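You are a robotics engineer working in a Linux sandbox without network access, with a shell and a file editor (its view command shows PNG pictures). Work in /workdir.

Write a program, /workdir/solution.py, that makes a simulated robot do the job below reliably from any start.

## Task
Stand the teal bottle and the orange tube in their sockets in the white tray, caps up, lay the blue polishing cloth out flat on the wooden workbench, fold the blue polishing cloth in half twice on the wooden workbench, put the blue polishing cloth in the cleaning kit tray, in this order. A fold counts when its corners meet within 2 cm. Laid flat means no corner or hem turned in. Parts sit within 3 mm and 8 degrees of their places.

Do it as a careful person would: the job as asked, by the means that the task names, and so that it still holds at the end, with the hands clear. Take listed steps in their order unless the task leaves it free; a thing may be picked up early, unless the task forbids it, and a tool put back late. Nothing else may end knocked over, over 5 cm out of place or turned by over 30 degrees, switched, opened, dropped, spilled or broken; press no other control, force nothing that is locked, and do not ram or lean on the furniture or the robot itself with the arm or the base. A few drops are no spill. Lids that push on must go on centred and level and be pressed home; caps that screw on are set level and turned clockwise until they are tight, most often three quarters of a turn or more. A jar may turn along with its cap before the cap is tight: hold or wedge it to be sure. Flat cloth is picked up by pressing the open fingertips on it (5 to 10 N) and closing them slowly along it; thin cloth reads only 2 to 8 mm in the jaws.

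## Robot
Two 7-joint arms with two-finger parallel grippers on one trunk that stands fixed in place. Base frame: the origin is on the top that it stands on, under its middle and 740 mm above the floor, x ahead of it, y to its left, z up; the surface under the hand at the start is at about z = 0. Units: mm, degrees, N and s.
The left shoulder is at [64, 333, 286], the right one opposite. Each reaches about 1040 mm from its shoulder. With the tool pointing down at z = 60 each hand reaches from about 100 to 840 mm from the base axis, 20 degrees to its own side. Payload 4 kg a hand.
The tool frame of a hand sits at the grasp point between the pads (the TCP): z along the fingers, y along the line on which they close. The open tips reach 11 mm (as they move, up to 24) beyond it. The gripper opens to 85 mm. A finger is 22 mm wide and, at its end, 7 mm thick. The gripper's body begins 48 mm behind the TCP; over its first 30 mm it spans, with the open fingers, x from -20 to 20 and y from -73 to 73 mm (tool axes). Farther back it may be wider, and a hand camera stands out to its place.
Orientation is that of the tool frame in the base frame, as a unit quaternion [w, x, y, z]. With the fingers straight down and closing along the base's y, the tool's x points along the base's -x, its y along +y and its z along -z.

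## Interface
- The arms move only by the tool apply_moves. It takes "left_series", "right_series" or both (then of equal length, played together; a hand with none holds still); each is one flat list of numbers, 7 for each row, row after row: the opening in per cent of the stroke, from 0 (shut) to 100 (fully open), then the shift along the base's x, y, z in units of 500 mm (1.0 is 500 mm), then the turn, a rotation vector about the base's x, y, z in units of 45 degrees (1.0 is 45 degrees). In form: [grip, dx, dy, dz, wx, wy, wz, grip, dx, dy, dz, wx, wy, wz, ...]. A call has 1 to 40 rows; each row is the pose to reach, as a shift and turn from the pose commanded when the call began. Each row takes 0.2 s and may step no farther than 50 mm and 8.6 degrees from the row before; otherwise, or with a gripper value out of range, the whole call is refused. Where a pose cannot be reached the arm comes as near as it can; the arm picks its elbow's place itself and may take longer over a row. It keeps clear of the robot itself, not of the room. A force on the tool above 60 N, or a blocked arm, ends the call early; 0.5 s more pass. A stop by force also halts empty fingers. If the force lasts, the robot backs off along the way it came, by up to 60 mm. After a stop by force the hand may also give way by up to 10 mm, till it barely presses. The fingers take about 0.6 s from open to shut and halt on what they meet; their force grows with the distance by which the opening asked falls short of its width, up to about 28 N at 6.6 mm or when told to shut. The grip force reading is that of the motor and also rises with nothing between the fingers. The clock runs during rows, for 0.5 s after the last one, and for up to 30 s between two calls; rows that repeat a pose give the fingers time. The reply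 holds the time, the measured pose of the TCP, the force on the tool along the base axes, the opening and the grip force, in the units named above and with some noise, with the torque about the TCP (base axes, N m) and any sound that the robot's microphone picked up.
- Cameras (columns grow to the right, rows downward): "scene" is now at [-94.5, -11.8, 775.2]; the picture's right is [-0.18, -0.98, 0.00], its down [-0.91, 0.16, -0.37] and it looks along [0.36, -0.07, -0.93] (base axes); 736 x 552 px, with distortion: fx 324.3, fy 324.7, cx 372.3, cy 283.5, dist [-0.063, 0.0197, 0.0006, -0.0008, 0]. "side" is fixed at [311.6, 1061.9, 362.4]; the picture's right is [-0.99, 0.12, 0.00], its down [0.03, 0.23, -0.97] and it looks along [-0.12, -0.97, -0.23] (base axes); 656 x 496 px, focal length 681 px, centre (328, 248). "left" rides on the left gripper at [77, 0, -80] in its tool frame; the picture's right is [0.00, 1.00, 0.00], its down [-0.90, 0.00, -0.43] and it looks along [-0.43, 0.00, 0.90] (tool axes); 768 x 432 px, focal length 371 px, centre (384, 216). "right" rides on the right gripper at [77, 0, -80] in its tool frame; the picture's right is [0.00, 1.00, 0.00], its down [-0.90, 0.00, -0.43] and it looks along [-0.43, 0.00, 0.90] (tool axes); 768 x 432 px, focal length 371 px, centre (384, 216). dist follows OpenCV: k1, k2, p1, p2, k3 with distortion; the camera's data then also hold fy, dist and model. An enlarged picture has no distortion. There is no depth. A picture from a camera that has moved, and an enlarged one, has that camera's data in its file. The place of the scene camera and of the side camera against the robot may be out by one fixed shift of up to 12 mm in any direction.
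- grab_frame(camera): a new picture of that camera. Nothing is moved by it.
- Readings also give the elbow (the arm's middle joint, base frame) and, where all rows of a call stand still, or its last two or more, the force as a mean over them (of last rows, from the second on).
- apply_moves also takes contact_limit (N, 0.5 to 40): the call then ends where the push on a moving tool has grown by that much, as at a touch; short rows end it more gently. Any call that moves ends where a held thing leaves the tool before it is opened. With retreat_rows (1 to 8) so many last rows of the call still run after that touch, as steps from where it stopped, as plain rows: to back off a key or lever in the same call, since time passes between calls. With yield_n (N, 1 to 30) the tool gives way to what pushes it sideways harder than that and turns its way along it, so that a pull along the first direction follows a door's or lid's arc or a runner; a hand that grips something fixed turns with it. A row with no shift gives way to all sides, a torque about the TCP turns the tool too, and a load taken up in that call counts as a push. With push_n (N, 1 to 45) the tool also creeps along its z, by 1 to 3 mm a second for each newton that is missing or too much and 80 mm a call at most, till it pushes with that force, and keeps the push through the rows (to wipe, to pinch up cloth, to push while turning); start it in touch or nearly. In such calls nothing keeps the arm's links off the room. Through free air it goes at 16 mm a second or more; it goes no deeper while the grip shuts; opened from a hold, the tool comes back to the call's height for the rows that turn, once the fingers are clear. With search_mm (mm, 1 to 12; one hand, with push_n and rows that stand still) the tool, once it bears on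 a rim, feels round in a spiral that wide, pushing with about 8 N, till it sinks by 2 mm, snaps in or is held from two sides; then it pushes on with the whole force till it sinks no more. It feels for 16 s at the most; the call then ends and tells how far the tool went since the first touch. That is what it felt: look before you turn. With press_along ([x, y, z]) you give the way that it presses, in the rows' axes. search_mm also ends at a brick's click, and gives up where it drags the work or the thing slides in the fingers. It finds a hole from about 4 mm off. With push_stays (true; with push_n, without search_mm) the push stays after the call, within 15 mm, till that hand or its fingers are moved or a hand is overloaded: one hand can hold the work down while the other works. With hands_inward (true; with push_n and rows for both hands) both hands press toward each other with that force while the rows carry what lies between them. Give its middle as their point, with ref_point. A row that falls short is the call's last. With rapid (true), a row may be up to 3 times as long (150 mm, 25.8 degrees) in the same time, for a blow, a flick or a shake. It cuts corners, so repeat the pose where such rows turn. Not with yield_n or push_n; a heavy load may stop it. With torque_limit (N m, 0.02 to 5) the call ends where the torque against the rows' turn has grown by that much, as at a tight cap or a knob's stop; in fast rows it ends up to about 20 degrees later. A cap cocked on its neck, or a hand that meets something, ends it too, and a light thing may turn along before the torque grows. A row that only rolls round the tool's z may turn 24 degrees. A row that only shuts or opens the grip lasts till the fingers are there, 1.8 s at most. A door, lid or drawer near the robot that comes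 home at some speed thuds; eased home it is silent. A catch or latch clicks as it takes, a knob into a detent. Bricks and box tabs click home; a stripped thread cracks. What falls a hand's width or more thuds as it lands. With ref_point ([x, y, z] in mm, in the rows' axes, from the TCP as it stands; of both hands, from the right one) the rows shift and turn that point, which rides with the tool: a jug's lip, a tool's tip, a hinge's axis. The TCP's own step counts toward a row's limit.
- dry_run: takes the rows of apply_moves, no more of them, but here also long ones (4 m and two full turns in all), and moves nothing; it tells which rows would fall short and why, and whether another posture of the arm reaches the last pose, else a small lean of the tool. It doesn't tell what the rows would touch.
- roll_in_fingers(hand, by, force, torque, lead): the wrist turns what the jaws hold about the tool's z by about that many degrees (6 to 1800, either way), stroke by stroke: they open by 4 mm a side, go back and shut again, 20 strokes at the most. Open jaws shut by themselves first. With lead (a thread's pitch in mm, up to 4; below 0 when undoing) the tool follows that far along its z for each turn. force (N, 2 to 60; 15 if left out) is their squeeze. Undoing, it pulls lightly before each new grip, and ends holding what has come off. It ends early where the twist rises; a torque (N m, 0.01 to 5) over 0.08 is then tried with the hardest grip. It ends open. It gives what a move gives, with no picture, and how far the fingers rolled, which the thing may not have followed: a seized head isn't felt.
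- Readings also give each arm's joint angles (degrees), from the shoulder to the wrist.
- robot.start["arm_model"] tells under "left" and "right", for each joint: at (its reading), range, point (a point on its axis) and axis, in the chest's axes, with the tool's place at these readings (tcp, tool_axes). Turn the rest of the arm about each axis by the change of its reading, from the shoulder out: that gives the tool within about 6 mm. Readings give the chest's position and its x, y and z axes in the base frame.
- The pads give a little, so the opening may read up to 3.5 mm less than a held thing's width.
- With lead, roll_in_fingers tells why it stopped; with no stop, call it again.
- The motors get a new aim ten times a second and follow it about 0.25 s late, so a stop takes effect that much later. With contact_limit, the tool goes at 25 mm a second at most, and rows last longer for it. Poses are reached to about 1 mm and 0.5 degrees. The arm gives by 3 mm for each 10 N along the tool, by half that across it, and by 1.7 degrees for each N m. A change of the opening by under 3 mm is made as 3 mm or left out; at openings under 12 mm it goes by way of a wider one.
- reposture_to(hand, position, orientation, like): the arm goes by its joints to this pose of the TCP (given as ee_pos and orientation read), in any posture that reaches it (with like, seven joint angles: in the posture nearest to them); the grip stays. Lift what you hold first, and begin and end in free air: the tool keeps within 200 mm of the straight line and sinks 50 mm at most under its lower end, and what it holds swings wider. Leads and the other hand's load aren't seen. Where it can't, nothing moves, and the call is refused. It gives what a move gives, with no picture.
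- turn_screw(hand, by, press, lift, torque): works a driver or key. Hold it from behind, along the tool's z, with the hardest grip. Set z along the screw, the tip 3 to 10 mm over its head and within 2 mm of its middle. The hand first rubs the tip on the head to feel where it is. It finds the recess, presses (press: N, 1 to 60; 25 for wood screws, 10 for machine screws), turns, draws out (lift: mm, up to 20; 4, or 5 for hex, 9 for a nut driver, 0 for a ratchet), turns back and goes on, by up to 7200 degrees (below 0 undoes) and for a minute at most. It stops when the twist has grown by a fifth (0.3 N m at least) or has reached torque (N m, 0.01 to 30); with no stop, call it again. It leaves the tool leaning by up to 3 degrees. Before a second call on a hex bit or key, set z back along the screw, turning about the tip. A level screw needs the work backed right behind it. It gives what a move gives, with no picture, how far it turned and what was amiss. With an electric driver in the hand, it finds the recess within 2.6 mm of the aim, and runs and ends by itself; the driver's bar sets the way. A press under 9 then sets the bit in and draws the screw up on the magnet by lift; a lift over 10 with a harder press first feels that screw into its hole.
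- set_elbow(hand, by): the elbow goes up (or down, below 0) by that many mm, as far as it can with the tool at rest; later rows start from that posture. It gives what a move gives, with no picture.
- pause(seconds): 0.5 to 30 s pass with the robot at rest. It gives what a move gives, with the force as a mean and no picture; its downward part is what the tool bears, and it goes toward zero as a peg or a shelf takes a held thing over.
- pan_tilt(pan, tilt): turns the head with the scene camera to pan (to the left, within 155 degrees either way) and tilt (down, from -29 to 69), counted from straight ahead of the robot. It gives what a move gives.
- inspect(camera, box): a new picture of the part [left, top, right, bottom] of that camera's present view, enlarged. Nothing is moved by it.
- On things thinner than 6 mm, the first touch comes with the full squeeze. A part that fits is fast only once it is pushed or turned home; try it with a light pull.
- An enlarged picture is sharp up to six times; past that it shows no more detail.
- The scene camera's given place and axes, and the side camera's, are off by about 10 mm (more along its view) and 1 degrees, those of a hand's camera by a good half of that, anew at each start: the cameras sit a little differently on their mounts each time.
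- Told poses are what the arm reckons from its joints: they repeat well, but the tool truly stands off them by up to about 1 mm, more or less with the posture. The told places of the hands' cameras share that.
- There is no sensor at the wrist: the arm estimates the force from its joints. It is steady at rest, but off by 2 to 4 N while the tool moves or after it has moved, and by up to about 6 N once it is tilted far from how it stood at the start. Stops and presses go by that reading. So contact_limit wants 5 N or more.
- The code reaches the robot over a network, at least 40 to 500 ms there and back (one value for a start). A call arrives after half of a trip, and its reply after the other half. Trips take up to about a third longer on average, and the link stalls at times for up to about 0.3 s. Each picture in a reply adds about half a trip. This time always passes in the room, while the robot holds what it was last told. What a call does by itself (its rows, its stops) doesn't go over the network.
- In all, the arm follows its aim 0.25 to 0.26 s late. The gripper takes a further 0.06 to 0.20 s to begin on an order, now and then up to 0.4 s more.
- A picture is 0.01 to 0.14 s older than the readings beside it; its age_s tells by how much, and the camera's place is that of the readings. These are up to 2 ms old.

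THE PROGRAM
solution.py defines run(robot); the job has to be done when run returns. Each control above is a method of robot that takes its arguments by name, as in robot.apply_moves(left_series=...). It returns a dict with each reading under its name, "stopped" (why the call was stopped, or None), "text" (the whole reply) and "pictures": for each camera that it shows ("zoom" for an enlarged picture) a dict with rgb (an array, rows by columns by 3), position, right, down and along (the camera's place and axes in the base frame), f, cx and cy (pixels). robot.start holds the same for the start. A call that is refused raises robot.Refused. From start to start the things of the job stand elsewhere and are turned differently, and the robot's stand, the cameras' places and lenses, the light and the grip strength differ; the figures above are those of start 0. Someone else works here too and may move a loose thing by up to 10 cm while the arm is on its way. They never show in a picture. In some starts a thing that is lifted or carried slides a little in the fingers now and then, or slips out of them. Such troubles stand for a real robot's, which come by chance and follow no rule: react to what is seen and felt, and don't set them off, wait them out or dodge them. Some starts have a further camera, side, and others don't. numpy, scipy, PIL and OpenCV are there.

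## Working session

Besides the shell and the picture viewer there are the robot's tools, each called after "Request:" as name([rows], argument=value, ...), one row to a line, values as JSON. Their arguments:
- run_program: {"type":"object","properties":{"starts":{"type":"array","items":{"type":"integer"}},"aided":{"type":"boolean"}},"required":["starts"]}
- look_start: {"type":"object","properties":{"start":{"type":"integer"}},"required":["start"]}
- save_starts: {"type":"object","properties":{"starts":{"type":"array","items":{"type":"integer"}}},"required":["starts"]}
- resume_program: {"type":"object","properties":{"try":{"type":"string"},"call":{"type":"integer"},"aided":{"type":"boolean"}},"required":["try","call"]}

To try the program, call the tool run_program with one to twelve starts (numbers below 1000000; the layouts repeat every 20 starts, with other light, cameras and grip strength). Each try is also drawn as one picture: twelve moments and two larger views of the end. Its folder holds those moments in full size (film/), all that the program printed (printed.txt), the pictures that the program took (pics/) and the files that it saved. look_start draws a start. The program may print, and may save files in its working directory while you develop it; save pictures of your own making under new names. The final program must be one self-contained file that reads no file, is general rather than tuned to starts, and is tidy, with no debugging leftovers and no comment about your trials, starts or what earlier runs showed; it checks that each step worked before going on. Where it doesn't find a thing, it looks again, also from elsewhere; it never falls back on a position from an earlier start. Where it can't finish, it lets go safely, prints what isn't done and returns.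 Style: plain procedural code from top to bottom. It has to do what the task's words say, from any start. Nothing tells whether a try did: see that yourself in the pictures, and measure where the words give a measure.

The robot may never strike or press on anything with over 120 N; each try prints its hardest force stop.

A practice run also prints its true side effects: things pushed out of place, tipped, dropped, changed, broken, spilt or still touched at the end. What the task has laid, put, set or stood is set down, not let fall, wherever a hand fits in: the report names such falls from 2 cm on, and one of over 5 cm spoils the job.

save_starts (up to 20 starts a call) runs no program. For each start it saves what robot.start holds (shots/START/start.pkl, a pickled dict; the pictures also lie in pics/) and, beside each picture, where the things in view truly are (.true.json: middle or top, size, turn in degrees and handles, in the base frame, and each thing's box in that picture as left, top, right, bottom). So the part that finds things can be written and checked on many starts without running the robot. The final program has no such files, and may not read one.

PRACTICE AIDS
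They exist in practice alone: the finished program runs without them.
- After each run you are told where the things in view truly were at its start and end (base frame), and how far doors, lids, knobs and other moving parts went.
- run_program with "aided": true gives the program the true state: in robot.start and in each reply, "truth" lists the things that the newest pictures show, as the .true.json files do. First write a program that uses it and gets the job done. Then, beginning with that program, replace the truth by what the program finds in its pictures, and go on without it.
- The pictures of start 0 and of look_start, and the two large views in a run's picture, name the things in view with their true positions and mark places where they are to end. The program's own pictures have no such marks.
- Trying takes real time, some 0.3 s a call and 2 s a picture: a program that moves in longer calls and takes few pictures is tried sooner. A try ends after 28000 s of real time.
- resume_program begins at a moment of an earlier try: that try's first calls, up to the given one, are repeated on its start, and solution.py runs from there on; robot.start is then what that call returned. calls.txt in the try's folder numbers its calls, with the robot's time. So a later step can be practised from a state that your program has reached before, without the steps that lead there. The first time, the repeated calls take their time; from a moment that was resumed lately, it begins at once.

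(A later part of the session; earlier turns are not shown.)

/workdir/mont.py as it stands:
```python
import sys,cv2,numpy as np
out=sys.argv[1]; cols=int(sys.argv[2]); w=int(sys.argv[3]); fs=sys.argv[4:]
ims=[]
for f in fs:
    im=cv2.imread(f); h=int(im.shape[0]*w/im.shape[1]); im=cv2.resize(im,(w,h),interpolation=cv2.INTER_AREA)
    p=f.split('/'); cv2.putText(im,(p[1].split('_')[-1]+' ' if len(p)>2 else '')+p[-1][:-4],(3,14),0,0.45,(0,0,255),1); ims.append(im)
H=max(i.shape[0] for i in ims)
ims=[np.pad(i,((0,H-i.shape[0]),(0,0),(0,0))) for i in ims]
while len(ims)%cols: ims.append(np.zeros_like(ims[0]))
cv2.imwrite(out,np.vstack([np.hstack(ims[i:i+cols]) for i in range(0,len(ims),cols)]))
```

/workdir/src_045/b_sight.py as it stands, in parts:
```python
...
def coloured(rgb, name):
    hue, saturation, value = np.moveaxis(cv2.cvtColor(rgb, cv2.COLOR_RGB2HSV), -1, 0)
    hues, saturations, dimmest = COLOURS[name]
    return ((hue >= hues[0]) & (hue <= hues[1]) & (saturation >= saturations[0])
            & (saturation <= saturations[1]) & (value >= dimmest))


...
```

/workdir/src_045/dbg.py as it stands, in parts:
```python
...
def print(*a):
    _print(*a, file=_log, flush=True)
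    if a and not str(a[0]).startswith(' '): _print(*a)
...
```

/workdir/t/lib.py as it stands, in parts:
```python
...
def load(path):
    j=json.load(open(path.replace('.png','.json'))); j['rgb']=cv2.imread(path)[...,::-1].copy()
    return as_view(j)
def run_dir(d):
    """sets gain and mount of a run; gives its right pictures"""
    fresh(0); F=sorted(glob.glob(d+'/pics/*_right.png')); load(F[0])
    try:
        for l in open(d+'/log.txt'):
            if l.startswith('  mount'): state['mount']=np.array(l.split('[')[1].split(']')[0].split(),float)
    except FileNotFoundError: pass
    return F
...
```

Request:
run_program(starts=[100,101,103,104,106,108,109,111,112,115,117,119])

```text
start 100: the program ran to its end; ended at 764 s after 396 calls; force stops 0; side effects: none; picture: runs/046_start100/film.png
truly, at the start (base frame, mm): teal mist bottle middle [478.0, -210.0, 16.0], turned -84.0 degrees; orange swab tube middle [330.0, -205.0, 9.0], turned 0.0 degrees; blue polishing cloth middle [364.0, 90.0, 16.0], its own corners [[296.0, 162.0, 13.0], [351.0, 89.0, 1.0], [385.0, -76.0, 1.0], [431.0, 176.0, 1.0]], 36% lying open; wooden workbench top [339.0, -135.0, 0.0], turned 90.0 degrees; cleaning kit tray top [340.0, -353.0, 4.0], turned 90.0 degrees; cleaning kit tray middle [340.0, -385.0, 15.0], turned -90.0 degrees
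truly, at the end (base frame, mm): teal mist bottle middle [305.0, -468.0, 58.0], turned 87.0 degrees; orange swab tube middle [403.0, -283.0, 13.0], turned 163.0 degrees; blue polishing cloth middle [364.0, 90.0, 16.0], its own corners [[296.0, 162.0, 13.0], [351.0, 89.0, 1.0], [385.0, -76.0, 1.0], [431.0, 176.0, 1.0]], 36% lying open; wooden workbench top [339.0, -135.0, 0.0], turned 90.0 degrees; cleaning kit tray top [341.0, -333.0, 4.0], turned 92.0 degrees; cleaning kit tray middle [342.0, -364.0, 15.0], turned -88.0 degrees; purple t-shirt middle [469.0, -717.0, 44.0], its own corners (two of the hem, then the upper outer ends) [[562.0, -709.0, 4.0], [458.0, -736.0, 2.0], [549.0, -589.0, 12.0], [537.0, -777.0, 1.0]], the middle of its top edge [358.0, -686.0, 4.0], 12% lying open
Standing the teal part: the part has been moved
Standing the teal part: stopped in row 4 (right hand): the held thing left the tool; the commanded pose is now the measured one
Standing the teal part: stopped (right hand): the held thing left the tool; the commanded pose is now the measured one
Standing the teal part: stopped in row 4 (right hand): the held thing left the tool; the commanded pose is now the measured one
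Standing the teal part: stopped (right hand): the held thing left the tool; the commanded pose is now the measured one
Standing the orange part: stopped (right hand): the held thing left the tool; the commanded pose is now the measured one
Standing the orange part: stopped (right hand): the held thing left the tool; the commanded pose is now the measured one
Stopping here: the orange part does not stand in its socket
Not done: stand the orange tube in its socket; lay the cloth out flat; fold the cloth in half; fold it in half again; put it in the tray

start 101: the program ran to its end; ended at 389 s after 175 calls; force stops 0; side effects: none; picture: runs/046_start101/film.png
truly, at the start (base frame, mm): teal mist bottle middle [442.0, -202.0, 16.0], turned -94.0 degrees; orange swab tube middle [330.0, -205.0, 9.0], turned 0.0 degrees; blue polishing cloth middle [364.0, 90.0, 16.0], its own corners [[296.0, 162.0, 13.0], [351.0, 89.0, 1.0], [385.0, -76.0, 1.0], [431.0, 176.0, 1.0]], 36% lying open; wooden workbench top [339.0, -135.0, 0.0], turned 90.0 degrees; cleaning kit tray top [340.0, -353.0, 4.0], turned 90.0 degrees; cleaning kit tray middle [340.0, -385.0, 15.0], turned -90.0 degrees
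truly, at the end (base frame, mm): teal mist bottle middle [308.0, -495.0, 58.0], turned -35.0 degrees; orange swab tube middle [397.0, -492.0, 36.0], turned -17.0 degrees; blue polishing cloth middle [340.0, -363.0, 7.0], its own corners [[413.0, -425.0, 16.0], [383.0, -422.0, 5.0], [400.0, -436.0, 5.0], [404.0, -428.0, 16.0]], 25% lying open; wooden workbench top [339.0, -135.0, 0.0], turned 90.0 degrees; cleaning kit tray top [344.0, -360.0, 4.0], turned 91.0 degrees; cleaning kit tray middle [345.0, -391.0, 15.0], turned -89.0 degrees; purple t-shirt middle [469.0, -717.0, 44.0], its own corners (two of the hem, then the upper outer ends) [[562.0, -709.0, 4.0], [458.0, -736.0, 2.0], [549.0, -589.0, 12.0], [537.0, -777.0, 1.0]], the middle of its top edge [358.0, -686.0, 4.0], 12% lying open
Standing the teal part: stopped in row 6 (right hand): the held thing left the tool; the commanded pose is now the measured one
The job is done.

start 103: the program ran to its end; ended at 346 s after 156 calls; force stops 0; side effects: none; picture: runs/046_start103/film.png
truly, at the start (base frame, mm): teal mist bottle middle [437.0, -155.0, 16.0], turned -85.0 degrees; orange swab tube middle [330.0, -155.0, 9.0], turned 0.0 degrees; blue polishing cloth middle [364.0, 140.0, 16.0], its own corners [[296.0, 212.0, 13.0], [351.0, 139.0, 1.0], [385.0, -26.0, 1.0], [430.0, 226.0, 1.0]], 36% lying open; wooden workbench top [339.0, -85.0, 0.0], turned 90.0 degrees; cleaning kit tray top [340.0, -303.0, 4.0], turned 90.0 degrees; cleaning kit tray middle [340.0, -335.0, 15.0], turned -90.0 degrees
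truly, at the end (base frame, mm): teal mist bottle middle [302.0, -438.0, 58.0], turned -19.0 degrees; orange swab tube middle [393.0, -438.0, 36.0], turned -14.0 degrees; blue polishing cloth middle [340.0, -288.0, 8.0], its own corners [[410.0, -347.0, 19.0], [407.0, -358.0, 5.0], [409.0, -356.0, 5.0], [405.0, -341.0, 9.0]], 24% lying open; wooden workbench top [339.0, -85.0, 0.0], turned 90.0 degrees; cleaning kit tray top [342.0, -305.0, 4.0], turned 90.0 degrees; cleaning kit tray middle [342.0, -337.0, 15.0], turned -90.0 degrees; purple t-shirt middle [469.0, -667.0, 44.0], its own corners (two of the hem, then the upper outer ends) [[562.0, -659.0, 4.0], [458.0, -686.0, 2.0], [549.0, -539.0, 12.0], [537.0, -727.0, 1.0]], the middle of its top edge [358.0, -636.0, 4.0], 12% lying open
The job is done.

start 104: the program ran to its end; ended at 319 s after 155 calls; force stops 0; side effects: none; picture: runs/046_start104/film.png
truly, at the start (base frame, mm): teal mist bottle middle [468.0, -188.0, 16.0], turned -97.0 degrees; orange swab tube middle [330.0, -205.0, 9.0], turned 0.0 degrees; blue polishing cloth middle [364.0, 90.0, 16.0], its own corners [[296.0, 162.0, 13.0], [351.0, 89.0, 1.0], [385.0, -76.0, 1.0], [431.0, 176.0, 1.0]], 36% lying open; wooden workbench top [339.0, -135.0, 0.0], turned 90.0 degrees; cleaning kit tray top [340.0, -353.0, 4.0], turned 90.0 degrees; cleaning kit tray middle [340.0, -385.0, 15.0], turned -90.0 degrees
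truly, at the end (base frame, mm): teal mist bottle middle [300.0, -486.0, 58.0], turned -14.0 degrees; orange swab tube middle [390.0, -487.0, 36.0], turned -14.0 degrees; blue polishing cloth middle [334.0, -351.0, 7.0], its own corners [[397.0, -414.0, 18.0], [374.0, -415.0, 5.0], [389.0, -431.0, 7.0], [387.0, -413.0, 17.0]], 26% lying open; wooden workbench top [339.0, -135.0, 0.0], turned 90.0 degrees; cleaning kit tray top [340.0, -353.0, 4.0], turned 90.0 degrees; cleaning kit tray middle [340.0, -385.0, 15.0], turned -90.0 degrees; purple t-shirt middle [469.0, -717.0, 44.0], its own corners (two of the hem, then the upper outer ends) [[562.0, -709.0, 4.0], [458.0, -736.0, 2.0], [549.0, -589.0, 12.0], [537.0, -777.0, 1.0]], the middle of its top edge [358.0, -686.0, 4.0], 12% lying open
The job is done.

start 106: the program ran to its end; ended at 312 s after 159 calls; force stops 0; side effects: none; picture: runs/046_start106/film.png
truly, at the start (base frame, mm): teal mist bottle middle [459.0, -197.0, 16.0], turned -87.0 degrees; orange swab tube middle [330.0, -205.0, 9.0], turned 0.0 degrees; blue polishing cloth middle [364.0, 90.0, 16.0], its own corners [[296.0, 162.0, 13.0], [351.0, 89.0, 1.0], [385.0, -76.0, 1.0], [431.0, 176.0, 1.0]], 36% lying open; wooden workbench top [339.0, -135.0, 0.0], turned 90.0 degrees; cleaning kit tray top [340.0, -353.0, 4.0], turned 90.0 degrees; cleaning kit tray middle [340.0, -385.0, 15.0], turned -90.0 degrees
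truly, at the end (base frame, mm): teal mist bottle middle [301.0, -486.0, 58.0], turned -14.0 degrees; orange swab tube middle [390.0, -486.0, 36.0], turned -17.0 degrees; blue polishing cloth middle [347.0, -354.0, 8.0], its own corners [[426.0, -395.0, 6.0], [412.0, -418.0, 5.0], [411.0, -423.0, 5.0], [407.0, -420.0, 16.0]], 25% lying open; wooden workbench top [339.0, -135.0, 0.0], turned 90.0 degrees; cleaning kit tray top [340.0, -353.0, 4.0], turned 90.0 degrees; cleaning kit tray middle [340.0, -385.0, 15.0], turned -90.0 degrees; purple t-shirt middle [469.0, -717.0, 44.0], its own corners (two of the hem, then the upper outer ends) [[562.0, -709.0, 4.0], [458.0, -736.0, 2.0], [549.0, -589.0, 12.0], [537.0, -777.0, 1.0]], the middle of its top edge [358.0, -686.0, 4.0], 12% lying open
The job is done.

start 108: the program ran to its end; ended at 314 s after 157 calls; force stops 0; side effects: none; picture: runs/046_start108/film.png
truly, at the start (base frame, mm): teal mist bottle middle [463.0, -199.0, 16.0], turned -87.0 degrees; orange swab tube middle [330.0, -205.0, 9.0], turned 0.0 degrees; blue polishing cloth middle [364.0, 90.0, 16.0], its own corners [[296.0, 162.0, 13.0], [351.0, 89.0, 1.0], [385.0, -76.0, 1.0], [431.0, 176.0, 1.0]], 36% lying open; wooden workbench top [339.0, -135.0, 0.0], turned 90.0 degrees; cleaning kit tray top [340.0, -353.0, 4.0], turned 90.0 degrees; cleaning kit tray middle [340.0, -385.0, 15.0], turned -90.0 degrees
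truly, at the end (base frame, mm): teal mist bottle middle [301.0, -487.0, 58.0], turned -15.0 degrees; orange swab tube middle [391.0, -486.0, 36.0], turned -15.0 degrees; blue polishing cloth middle [341.0, -352.0, 7.0], its own corners [[402.0, -416.0, 17.0], [411.0, -419.0, 5.0], [412.0, -421.0, 5.0], [386.0, -415.0, 15.0]], 26% lying open; wooden workbench top [339.0, -135.0, 0.0], turned 90.0 degrees; cleaning kit tray top [340.0, -353.0, 4.0], turned 90.0 degrees; cleaning kit tray middle [340.0, -385.0, 15.0], turned -90.0 degrees; purple t-shirt middle [469.0, -717.0, 44.0], its own corners (two of the hem, then the upper outer ends) [[562.0, -709.0, 4.0], [458.0, -736.0, 2.0], [549.0, -589.0, 12.0], [537.0, -777.0, 1.0]], the middle of its top edge [358.0, -686.0, 4.0], 12% lying open
The job is done.

start 109: the program ran to its end; ended at 367 s after 169 calls; force stops 0; side effects: none; picture: runs/046_start109/film.png
truly, at the start (base frame, mm): teal mist bottle middle [476.0, -201.0, 16.0], turned -79.0 degrees; orange swab tube middle [330.0, -205.0, 9.0], turned 0.0 degrees; blue polishing cloth middle [364.0, 90.0, 16.0], its own corners [[296.0, 162.0, 13.0], [351.0, 89.0, 1.0], [385.0, -76.0, 1.0], [431.0, 176.0, 1.0]], 36% lying open; wooden workbench top [339.0, -135.0, 0.0], turned 90.0 degrees; cleaning kit tray top [340.0, -353.0, 4.0], turned 90.0 degrees; cleaning kit tray middle [340.0, -385.0, 15.0], turned -90.0 degrees
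truly, at the end (base frame, mm): teal mist bottle middle [300.0, -487.0, 58.0], turned -16.0 degrees; orange swab tube middle [390.0, -486.0, 36.0], turned -14.0 degrees; blue polishing cloth middle [434.0, -153.0, 5.0], its own corners [[357.0, -140.0, 9.0], [532.0, -148.0, 1.0], [533.0, -153.0, 1.0], [522.0, -219.0, 6.0]], 28% lying open; wooden workbench top [339.0, -135.0, 0.0], turned 90.0 degrees; cleaning kit tray top [340.0, -353.0, 4.0], turned 90.0 degrees; cleaning kit tray middle [340.0, -384.0, 15.0], turned -90.0 degrees
While trying to fold it in half again: stopped in row 3 (left hand): the held thing left the tool; the commanded pose is now the measured one
Stopping here: the cloth is not lying folded in the tray
Not done: turn out a layer of the folded cloth; put it in the tray

start 111: the program ran to its end; ended at 321 s after 154 calls; force stops 0; side effects: none; picture: runs/046_start111/film.png
truly, at the start (base frame, mm): teal mist bottle middle [469.0, -191.0, 16.0], turned -111.0 degrees; orange swab tube middle [330.0, -205.0, 9.0], turned 0.0 degrees; blue polishing cloth middle [364.0, 90.0, 16.0], its own corners [[296.0, 162.0, 13.0], [351.0, 89.0, 1.0], [385.0, -76.0, 1.0], [431.0, 176.0, 1.0]], 36% lying open; wooden workbench top [339.0, -135.0, 0.0], turned 90.0 degrees; cleaning kit tray top [340.0, -353.0, 4.0], turned 90.0 degrees; cleaning kit tray middle [340.0, -385.0, 15.0], turned -90.0 degrees
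truly, at the end (base frame, mm): teal mist bottle middle [301.0, -487.0, 58.0], turned -15.0 degrees; orange swab tube middle [390.0, -486.0, 36.0], turned -14.0 degrees; blue polishing cloth middle [345.0, -349.0, 10.0], its own corners [[419.0, -405.0, 19.0], [416.0, -402.0, 5.0], [420.0, -400.0, 5.0], [413.0, -421.0, 14.0]], 24% lying open; wooden workbench top [339.0, -135.0, 0.0], turned 90.0 degrees; cleaning kit tray top [340.0, -353.0, 4.0], turned 90.0 degrees; cleaning kit tray middle [340.0, -384.0, 15.0], turned -90.0 degrees; purple t-shirt middle [469.0, -717.0, 44.0], its own corners (two of the hem, then the upper outer ends) [[562.0, -709.0, 4.0], [458.0, -736.0, 2.0], [549.0, -589.0, 12.0], [537.0, -777.0, 1.0]], the middle of its top edge [358.0, -686.0, 4.0], 12% lying open
The job is done.

start 112: the program ran to its end; ended at 638 s after 331 calls; force stops 0; side effects: none; picture: runs/046_start112/film.png
truly, at the start (base frame, mm): teal mist bottle middle [436.0, -203.0, 16.0], turned -101.0 degrees; orange swab tube middle [330.0, -205.0, 9.0], turned 0.0 degrees; blue polishing cloth middle [364.0, 90.0, 16.0], its own corners [[296.0, 162.0, 13.0], [351.0, 89.0, 1.0], [385.0, -76.0, 1.0], [431.0, 176.0, 1.0]], 36% lying open; wooden workbench top [339.0, -135.0, 0.0], turned 90.0 degrees; cleaning kit tray top [340.0, -353.0, 4.0], turned 90.0 degrees; cleaning kit tray middle [340.0, -385.0, 15.0], turned -90.0 degrees
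truly, at the end (base frame, mm): teal mist bottle middle [467.0, -200.0, 16.0], turned -90.0 degrees; orange swab tube middle [330.0, -205.0, 9.0], turned 0.0 degrees; blue polishing cloth middle [364.0, 90.0, 16.0], its own corners [[296.0, 162.0, 13.0], [351.0, 89.0, 1.0], [385.0, -76.0, 1.0], [431.0, 176.0, 1.0]], 36% lying open; wooden workbench top [339.0, -135.0, 0.0], turned 90.0 degrees; cleaning kit tray top [340.0, -353.0, 4.0], turned 90.0 degrees; cleaning kit tray middle [340.0, -385.0, 15.0], turned -90.0 degrees; purple t-shirt middle [469.0, -717.0, 44.0], its own corners (two of the hem, then the upper outer ends) [[562.0, -709.0, 4.0], [458.0, -736.0, 2.0], [549.0, -589.0, 12.0], [537.0, -777.0, 1.0]], the middle of its top edge [358.0, -686.0, 4.0], 12% lying open
Standing the teal part: the part slid in the fingers
Standing the teal part: the part slid in the fingers
Standing the teal part: the part has been moved
Standing the teal part: the part slid in the fingers
Standing the teal part: the part slid in the fingers
Standing the teal part: the part slid in the fingers
Standing the teal part: stopped in row 6 (right hand): the held thing left the tool; the commanded pose is now the measured one
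Standing the teal part: stopped (right hand): the held thing left the tool; the commanded pose is now the measured one
Standing the teal part: the part slid in the fingers
Standing the teal part: the part slid in the fingers
Standing the teal part: the part slid in the fingers
Standing the teal part: the part slid in the fingers
Standing the teal part: the part slid in the fingers
Standing the teal part: the part slid in the fingers
Stopping here: the teal part does not stand in its socket
Not done: stand the teal bottle in its socket; stand the orange tube in its socket; lay the cloth out flat; fold the cloth in half; fold it in half again; put it in the tray

start 115: the program ran to its end; ended at 433 s after 174 calls; force stops 0; side effects: none; picture: runs/046_start115/film.png
truly, at the start (base frame, mm): teal mist bottle middle [464.0, -209.0, 16.0], turned -90.0 degrees; orange swab tube middle [330.0, -205.0, 9.0], turned 0.0 degrees; blue polishing cloth middle [364.0, 90.0, 16.0], its own corners [[296.0, 162.0, 13.0], [351.0, 89.0, 1.0], [385.0, -77.0, 1.0], [431.0, 175.0, 1.0]], 36% lying open; wooden workbench top [339.0, -135.0, 0.0], turned 90.0 degrees; cleaning kit tray top [340.0, -354.0, 4.0], turned 90.0 degrees; cleaning kit tray middle [340.0, -385.0, 15.0], turned -90.0 degrees
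truly, at the end (base frame, mm): teal mist bottle middle [299.0, -487.0, 58.0], turned -100.0 degrees; orange swab tube middle [390.0, -488.0, 36.0], turned -16.0 degrees; blue polishing cloth middle [339.0, -345.0, 8.0], its own corners [[406.0, -405.0, 22.0], [401.0, -423.0, 5.0], [405.0, -420.0, 5.0], [404.0, -394.0, 11.0]], 25% lying open; wooden workbench top [339.0, -135.0, 0.0], turned 90.0 degrees; cleaning kit tray top [340.0, -354.0, 4.0], turned 90.0 degrees; cleaning kit tray middle [340.0, -385.0, 15.0], turned -90.0 degrees; purple t-shirt middle [468.0, -718.0, 44.0], its own corners (two of the hem, then the upper outer ends) [[562.0, -710.0, 4.0], [458.0, -737.0, 2.0], [549.0, -589.0, 12.0], [537.0, -777.0, 1.0]], the middle of its top edge [358.0, -686.0, 4.0], 12% lying open
Standing the teal part: stopped in row 5 (right hand): the held thing left the tool; the commanded pose is now the measured one
The job is done.

start 117: the program ran to its end; ended at 5 s after 3 calls; force stops 0; side effects: none; picture: runs/046_start117/film.png
truly, at the start (base frame, mm): teal mist bottle middle [364.0, -238.0, 16.0], turned -89.0 degrees; orange swab tube middle [280.0, -255.0, 9.0], turned 0.0 degrees; blue polishing cloth middle [314.0, 40.0, 16.0], its own corners [[246.0, 112.0, 13.0], [301.0, 39.0, 1.0], [335.0, -127.0, 1.0], [381.0, 125.0, 1.0]], 36% lying open; wooden workbench top [289.0, -185.0, 0.0], turned 90.0 degrees; cleaning kit tray top [290.0, -403.0, 4.0], turned 90.0 degrees; purple t-shirt middle [419.0, -767.0, 44.0], its own corners (two of the hem, then the upper outer ends) [[512.0, -759.0, 4.0], [408.0, -786.0, 2.0], [499.0, -639.0, 12.0], [487.0, -827.0, 1.0]], the middle of its top edge [308.0, -736.0,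 4.0], 12% lying open; cleaning kit tray middle [290.0, -435.0, 15.0], turned -90.0 degrees
truly, at the end (base frame, mm): teal mist bottle middle [364.0, -238.0, 16.0], turned -89.0 degrees; orange swab tube middle [280.0, -255.0, 9.0], turned 0.0 degrees; blue polishing cloth middle [314.0, 40.0, 16.0], its own corners [[246.0, 112.0, 13.0], [301.0, 39.0, 1.0], [335.0, -127.0, 1.0], [381.0, 125.0, 1.0]], 36% lying open; wooden workbench top [289.0, -185.0, 0.0], turned 90.0 degrees; cleaning kit tray top [290.0, -403.0, 4.0], turned 90.0 degrees; cleaning kit tray middle [290.0, -435.0, 15.0], turned -90.0 degrees; purple t-shirt middle [419.0, -767.0, 44.0], its own corners (two of the hem, then the upper outer ends) [[512.0, -759.0, 4.0], [408.0, -786.0, 2.0], [499.0, -639.0, 12.0], [487.0, -827.0, 1.0]], the middle of its top edge [308.0, -736.0, 4.0], 12% lying open
Stopping here: stopped in row 9 (right hand): the arm was blocked (upper arm on something outside); the commanded pose is now the measured one
Not done: stand the teal bottle in its socket; stand the orange tube in its socket; lay the cloth out flat; fold the cloth in half; fold it in half again; put it in the tray

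start 119: the program ran to its end; ended at 388 s after 178 calls; force stops 0; side effects: none; picture: runs/046_start119/film.png
truly, at the start (base frame, mm): teal mist bottle middle [479.0, -190.0, 16.0], turned -89.0 degrees; orange swab tube middle [330.0, -205.0, 9.0], turned 0.0 degrees; blue polishing cloth middle [364.0, 90.0, 16.0], its own corners [[296.0, 162.0, 13.0], [351.0, 89.0, 1.0], [385.0, -76.0, 1.0], [431.0, 176.0, 1.0]], 36% lying open; wooden workbench top [339.0, -135.0, 0.0], turned 90.0 degrees; cleaning kit tray top [340.0, -353.0, 4.0], turned 90.0 degrees
truly, at the end (base frame, mm): teal mist bottle middle [299.0, -487.0, 58.0], turned -15.0 degrees; orange swab tube middle [390.0, -487.0, 36.0], turned 164.0 degrees; blue polishing cloth middle [345.0, -349.0, 8.0], its own corners [[418.0, -401.0, 19.0], [411.0, -416.0, 5.0], [415.0, -416.0, 6.0], [409.0, -415.0, 14.0]], 25% lying open; wooden workbench top [339.0, -135.0, 0.0], turned 90.0 degrees; cleaning kit tray top [340.0, -353.0, 4.0], turned 90.0 degrees; cleaning kit tray middle [340.0, -385.0, 15.0], turned -90.0 degrees; purple t-shirt middle [469.0, -717.0, 44.0], its own corners (two of the hem, then the upper outer ends) [[562.0, -709.0, 4.0], [458.0, -736.0, 2.0], [549.0, -589.0, 12.0], [537.0, -777.0, 1.0]], the middle of its top edge [358.0, -686.0, 4.0], 12% lying open; picking mat middle [235.0, 205.0, -236.0], turned -90.0 degrees
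Standing the orange part: the part has been moved
The job is done.
```

```bash
cd /workdir; cp solution.py sol_046.py; cp -r src src_046; sed -n 1,140p runs/046_start112/calls.txt | cut -c1-110 | sed -n 30,110p; ls runs/046_start112/pics | grep right.png | tr '\n' ' ' | cut -c1-900
```

```text
30 71.9 s apply_moves
31 73.7 s apply_moves
32 73.7 s grab_frame
33 75.6 s apply_moves
34 75.7 s grab_frame
35 76.7 s apply_moves
36 78.0 s apply_moves
37 80.4 s apply_moves
38 81.6 s apply_moves
39 83.1 s apply_moves
40 83.9 s apply_moves
41 85.0 s apply_moves
42 93.8 s reposture_to
43 95.1 s apply_moves
44 95.2 s grab_frame
45 97.0 s apply_moves
46 97.1 s grab_frame
47 106.9 s reposture_to
48 108.1 s apply_moves
49 108.2 s grab_frame
50 110.7 s apply_moves
51 111.9 s apply_moves
52 112.0 s grab_frame
53 113.9 s apply_moves
54 114.0 s grab_frame
55 115.0 s apply_moves
56 116.2 s apply_moves
57 118.6 s apply_moves
58 119.6 s apply_moves
59 121.0 s apply_moves
60 121.8 s apply_moves
61 123.0 s apply_moves
62 131.7 s reposture_to
63 133.0 s apply_moves
64 133.1 s grab_frame
65 135.0 s apply_moves
66 135.1 s grab_frame
67 145.0 s reposture_to
68 146.4 s apply_moves
69 146.5 s grab_frame
70 147.3 s apply_moves
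71 148.4 s apply_moves
72 149.6 s set_elbow
73 151.7 s apply_moves
74 152.5 s apply_moves
75 161.9 s reposture_to
76 163.3 s apply_moves
77 163.4 s grab_frame
78 165.7 s apply_moves
79 165.8 s grab_frame
80 176.3 s reposture_to
81 177.5 s apply_moves
82 177.7 s grab_frame
83 180.2 s apply_moves
84 181.9 s apply_moves
85 182.0 s grab_frame
86 183.8 s apply_moves
87 184.7 s apply_moves
88 186.2 s apply_moves
89 189.0 s apply_moves
90 190.4 s apply_moves
91 191.8 s apply_moves
92 195.4 s apply_moves
93 197.7 s apply_moves
94 197.8 s grab_frame
95 199.6 s apply_moves
96 199.8 s grab_frame
97 201.0 s apply_moves
98 210.9 s reposture_to
99 212.1 s apply_moves
100 212.2 s grab_frame
101 214.7 s apply_moves
102 216.4 s apply_moves
103 216.5 s grab_frame
104 218.4 s apply_moves
105 218.5 s grab_frame
106 219.5 s apply_moves
107 220.7 s apply_moves
108 223.1 s apply_moves
109 224.3 s apply_moves
110 225.9 s apply_moves
000_right.png 011_right.png 013_right.png 016_right.png 018_right.png 024_right.png 026_right.png 030_right.png 032_right.png 037_right.png 041_right.png 043_right.png 055_right.png 057_right.png 061_right.png 064_right.png 067_right.png 079_right.png 081_right.png 085_right.png 094_right.png 096_right.png 100_right.png 103_right.png 114_right.png 116_right.png 121_right.png 124_right.png 126_right.png 137_right.png 140_right.png 143_right.png 147_right.png 149_right.png 160_right.png 162_right.png 166_right.png 169_right.png 171_right.png 182_right.png 184_right.png 188_right.png 191_right.png 200_right.png 202_right.png 206_right.png 210_right.png 212_right.png 219_right.png 222_right.png 225_right.png 228_right.png 239_right.png 241_right.png 245_right.png 248_right.png 250_right.png 261_right.png 263_right.png 266_right.png 269_right.png 271_right.png 282_right.png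 284_right.png 288_
```

```bash
cd /workdir; P=runs/046_start112/pics; python3 mont.py v/a.png 4 440 $P/041_right.png $P/043_right.png $P/064_right.png $P/067_right.png $P/121_right.png $P/124_right.png $P/126_right.png $P/137_right.png runs/046_start104/pics/0{3[0-9],4[0-9],5[0-9]}_right.png; ls runs/046_start104/pics | grep right.png | head -16 | tr '\n' ' '
```

```text
000_right.png 011_right.png 013_right.png 016_right.png 018_right.png 024_right.png 026_right.png 030_right.png 032_right.png 036_right.png 040_right.png 042_right.png 047_right.png 055_right.png 058_right.png 061_right.png 
```

View /workdir/v/a.png

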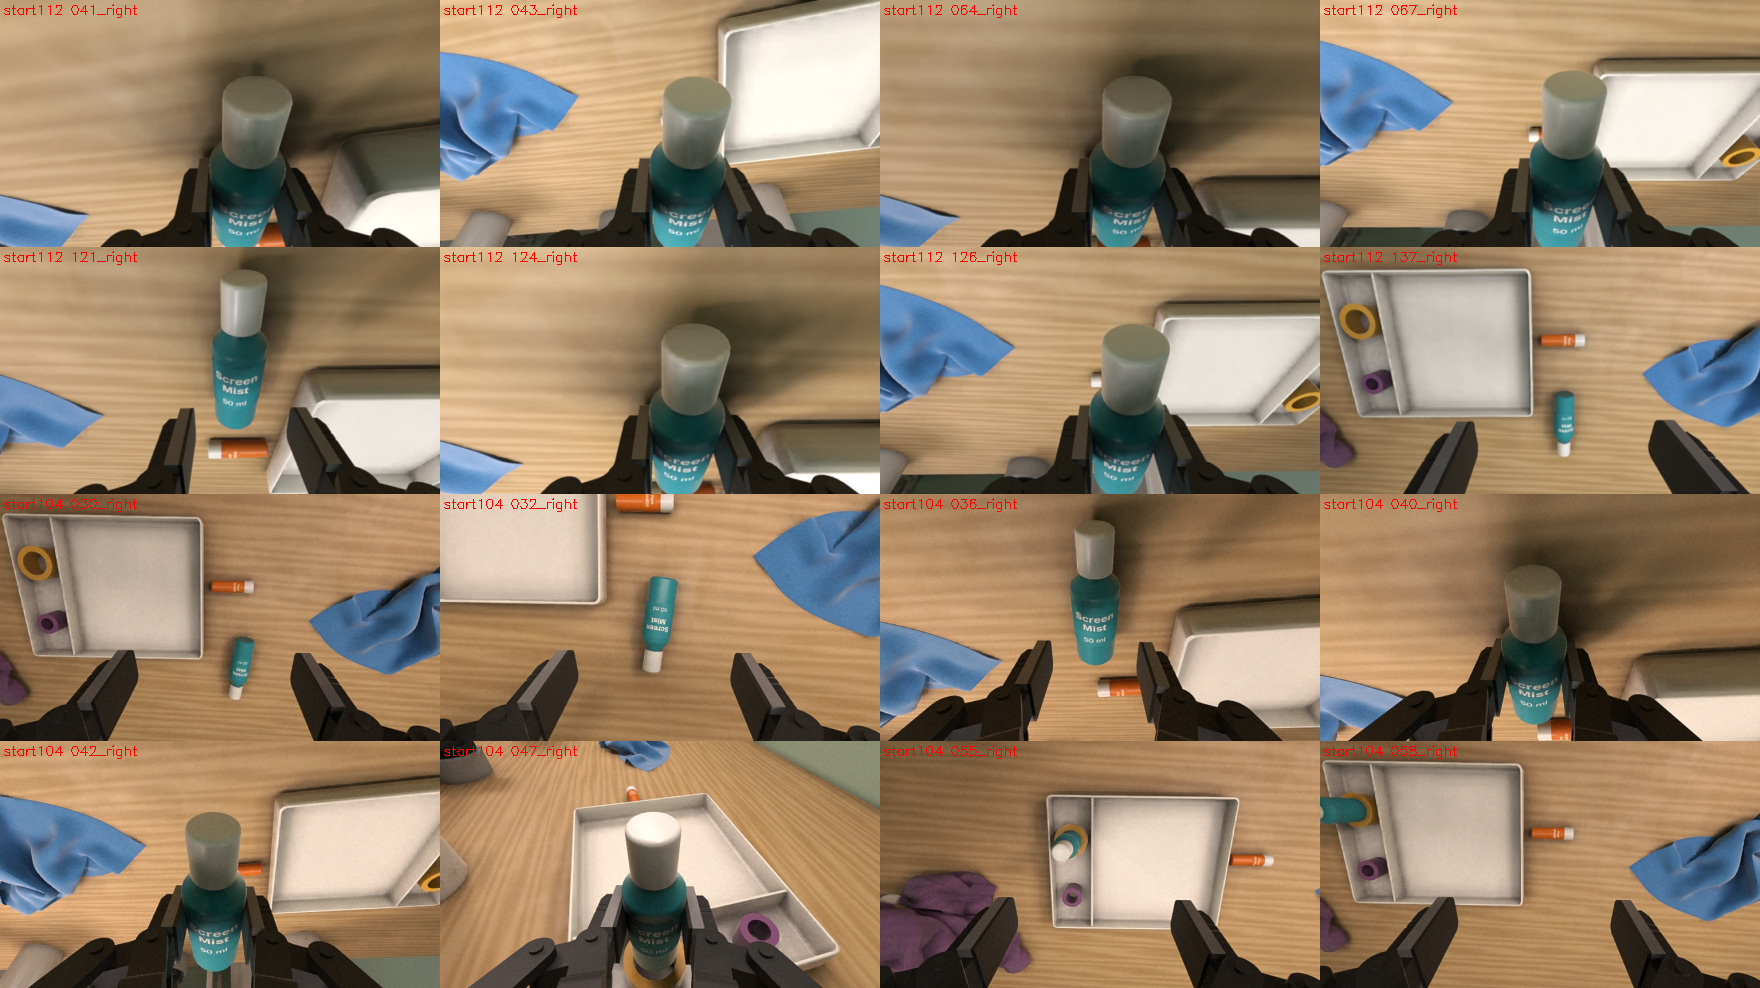

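```bash
cd /workdir; cat > t/mark.py <<'EOF'
import sys
exec(open('/workdir/t/lib.py').read())
def runs_(m):
    d=np.flatnonzero(np.diff(np.r_[0,m,0].astype(int))); return ' '.join('%d-%d'%(a,b) for a,b in zip(d[::2],d[1::2]))
for a in sys.argv[1:]:
    d,c,n=a.split(':'); d='/workdir/runs/'+d; F=run_dir(d)
    for m in n.split(','):
        v=load([x for x in F if x.endswith('/%03d_right.png'%int(m))][0])
        strip=v['rgb'][:,372:397]; k=coloured(strip/np.maximum(strip.max(2,keepdims=True),0.05),c).mean(1)>0.5
        print(d[-3:],m,runs_(k), round(v['f']),round(v['cx']),round(v['cy']))
EOF
python3 t/mark.py 046_start112:teal:41,43,64,67,124,126,147,149,169,171 046_start104:teal:40,42,47; P=runs/046_start100/pics; ls $P | grep right.png | cut -c1-3 | tr '\n' ' '
```

```text
112 41 279-363 366-421 371 384 216
112 43 265-363 364-427 371 384 216
112 64 279-421 371 384 216
112 67 258-428 371 384 216
112 124 279-395 399-420 371 384 216
112 126 265-421 371 384 216
112 147 281-395 398-421 371 384 216
112 149 264-422 371 384 216
112 169 282-396 399-421 371 384 216
112 171 267-422 371 384 216
104 40 261-335 341-348 353-402 371 384 216
104 42 261-335 341-348 353-403 371 384 216
104 47 261-308 319-334 342-347 355-366 369-377 371 384 216
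000 011 013 016 018 024 026 030 032 036 046 049 053 056 068 070 074 077 087 089 093 096 098 108 110 112 115 128 130 134 137 146 148 153 156 158 169 171 175 178 190 192 196 199 201 205 217 220 222 227 230 232 236 252 254 261 263 270 272 278 280 287 289 293 296 306 308 310 313 325 327 330 334 336 340 355 357 365 367 376 378 386 388 397 399 407 409 417 419 427 429 437 
```

View /workdir/runs/046_start100/film.png

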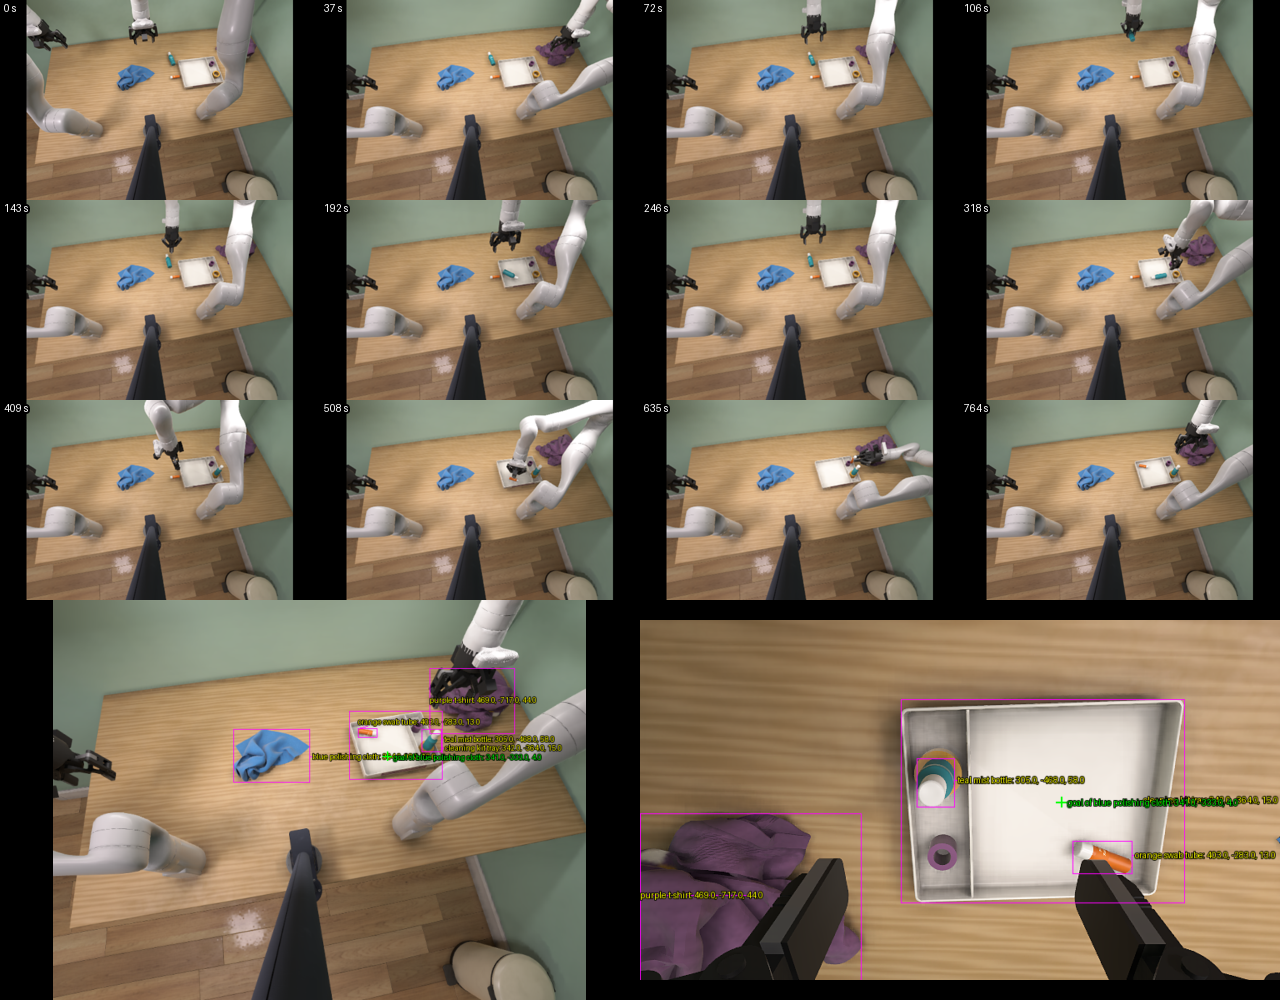

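```bash
cd /workdir; P=runs/046_start100/pics; python3 mont.py v/a.png 6 310 $(for n in 227 230 232 236 252 254 261 263 270 272 278 280 287 289 293 296 306 308 310 313 325 327 330 334 336 340 355 357 365 367 376 378 386 388 397 399; do echo $P/${n}_right.png; done); awk 'NR>195 && NR<335{printf "%s:%s:%s ", $1,int($2),substr($4,1,5)}' runs/046_start100/calls.txt
```

```text
196:412:apply 197:413:apply 198:413:grab_ 199:415:apply 200:415:grab_ 201:423:repos 202:424:apply 203:425:apply 204:425:grab_ 205:427:apply 206:428:pause 207:429:apply 208:430:pause 209:431:apply 210:432:pause 211:449:apply 212:450:apply 213:454:repos 214:455:apply 215:456:apply 216:460:repos 217:461:apply 218:461:grab_ 219:463:apply 220:463:grab_ 221:465:apply 222:467:apply 223:470:apply 224:471:set_e 225:472:apply 226:474:apply 227:474:grab_ 228:475:apply 229:475:grab_ 230:478:apply 231:480:apply 232:482:apply 233:484:apply 234:485:apply 235:485:grab_ 236:487:apply 237:487:grab_ 238:489:apply 239:491:apply 240:494:apply 241:495:apply 242:498:apply 243:498:grab_ 244:499:apply 245:499:grab_ 246:502:apply 247:504:apply 248:507:apply 249:508:apply 250:510:apply 251:510:grab_ 252:512:apply 253:512:grab_ 254:513:apply 255:521:repos 256:523:apply 257:523:grab_ 258:525:apply 259:526:apply 260:526:grab_ 261:528:apply 262:529:apply 263:531:apply 264:533:apply 265:534:apply 266:536:apply 267:540:apply 268:541:apply 269:541:grab_ 270:543:apply 271:543:grab_ 272:546:apply 273:546:grab_ 274:548:apply 275:549:apply 276:549:grab_ 277:552:apply 278:553:apply 279:565:repos 280:566:apply 281:569:apply 282:570:apply 283:571:set_e 284:572:apply 285:576:apply 286:578:apply 287:578:grab_ 288:581:apply 289:581:grab_ 290:591:repos 291:592:apply 292:592:grab_ 293:594:apply 294:595:apply 295:596:grab_ 296:598:apply 297:598:grab_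 298:609:repos 299:610:apply 300:611:apply 301:611:grab_ 302:612:apply 303:613:pause 304:614:apply 305:615:pause 306:616:apply 307:618:pause 308:635:apply 309:636:apply 310:641:repos 311:642:apply 312:643:apply 313:647:apply 314:648:apply 315:648:grab_ 316:650:apply 317:650:grab_ 318:652:apply 319:654:apply 320:657:apply 321:658:set_e 322:660:apply 323:662:repos 324:663:apply 325:663:grab_ 326:665:apply 327:665:grab_ 328:667:apply 329:669:apply 330:671:apply 331:673:set_e 332:674:apply 333:676:repos 334:677:apply 
```

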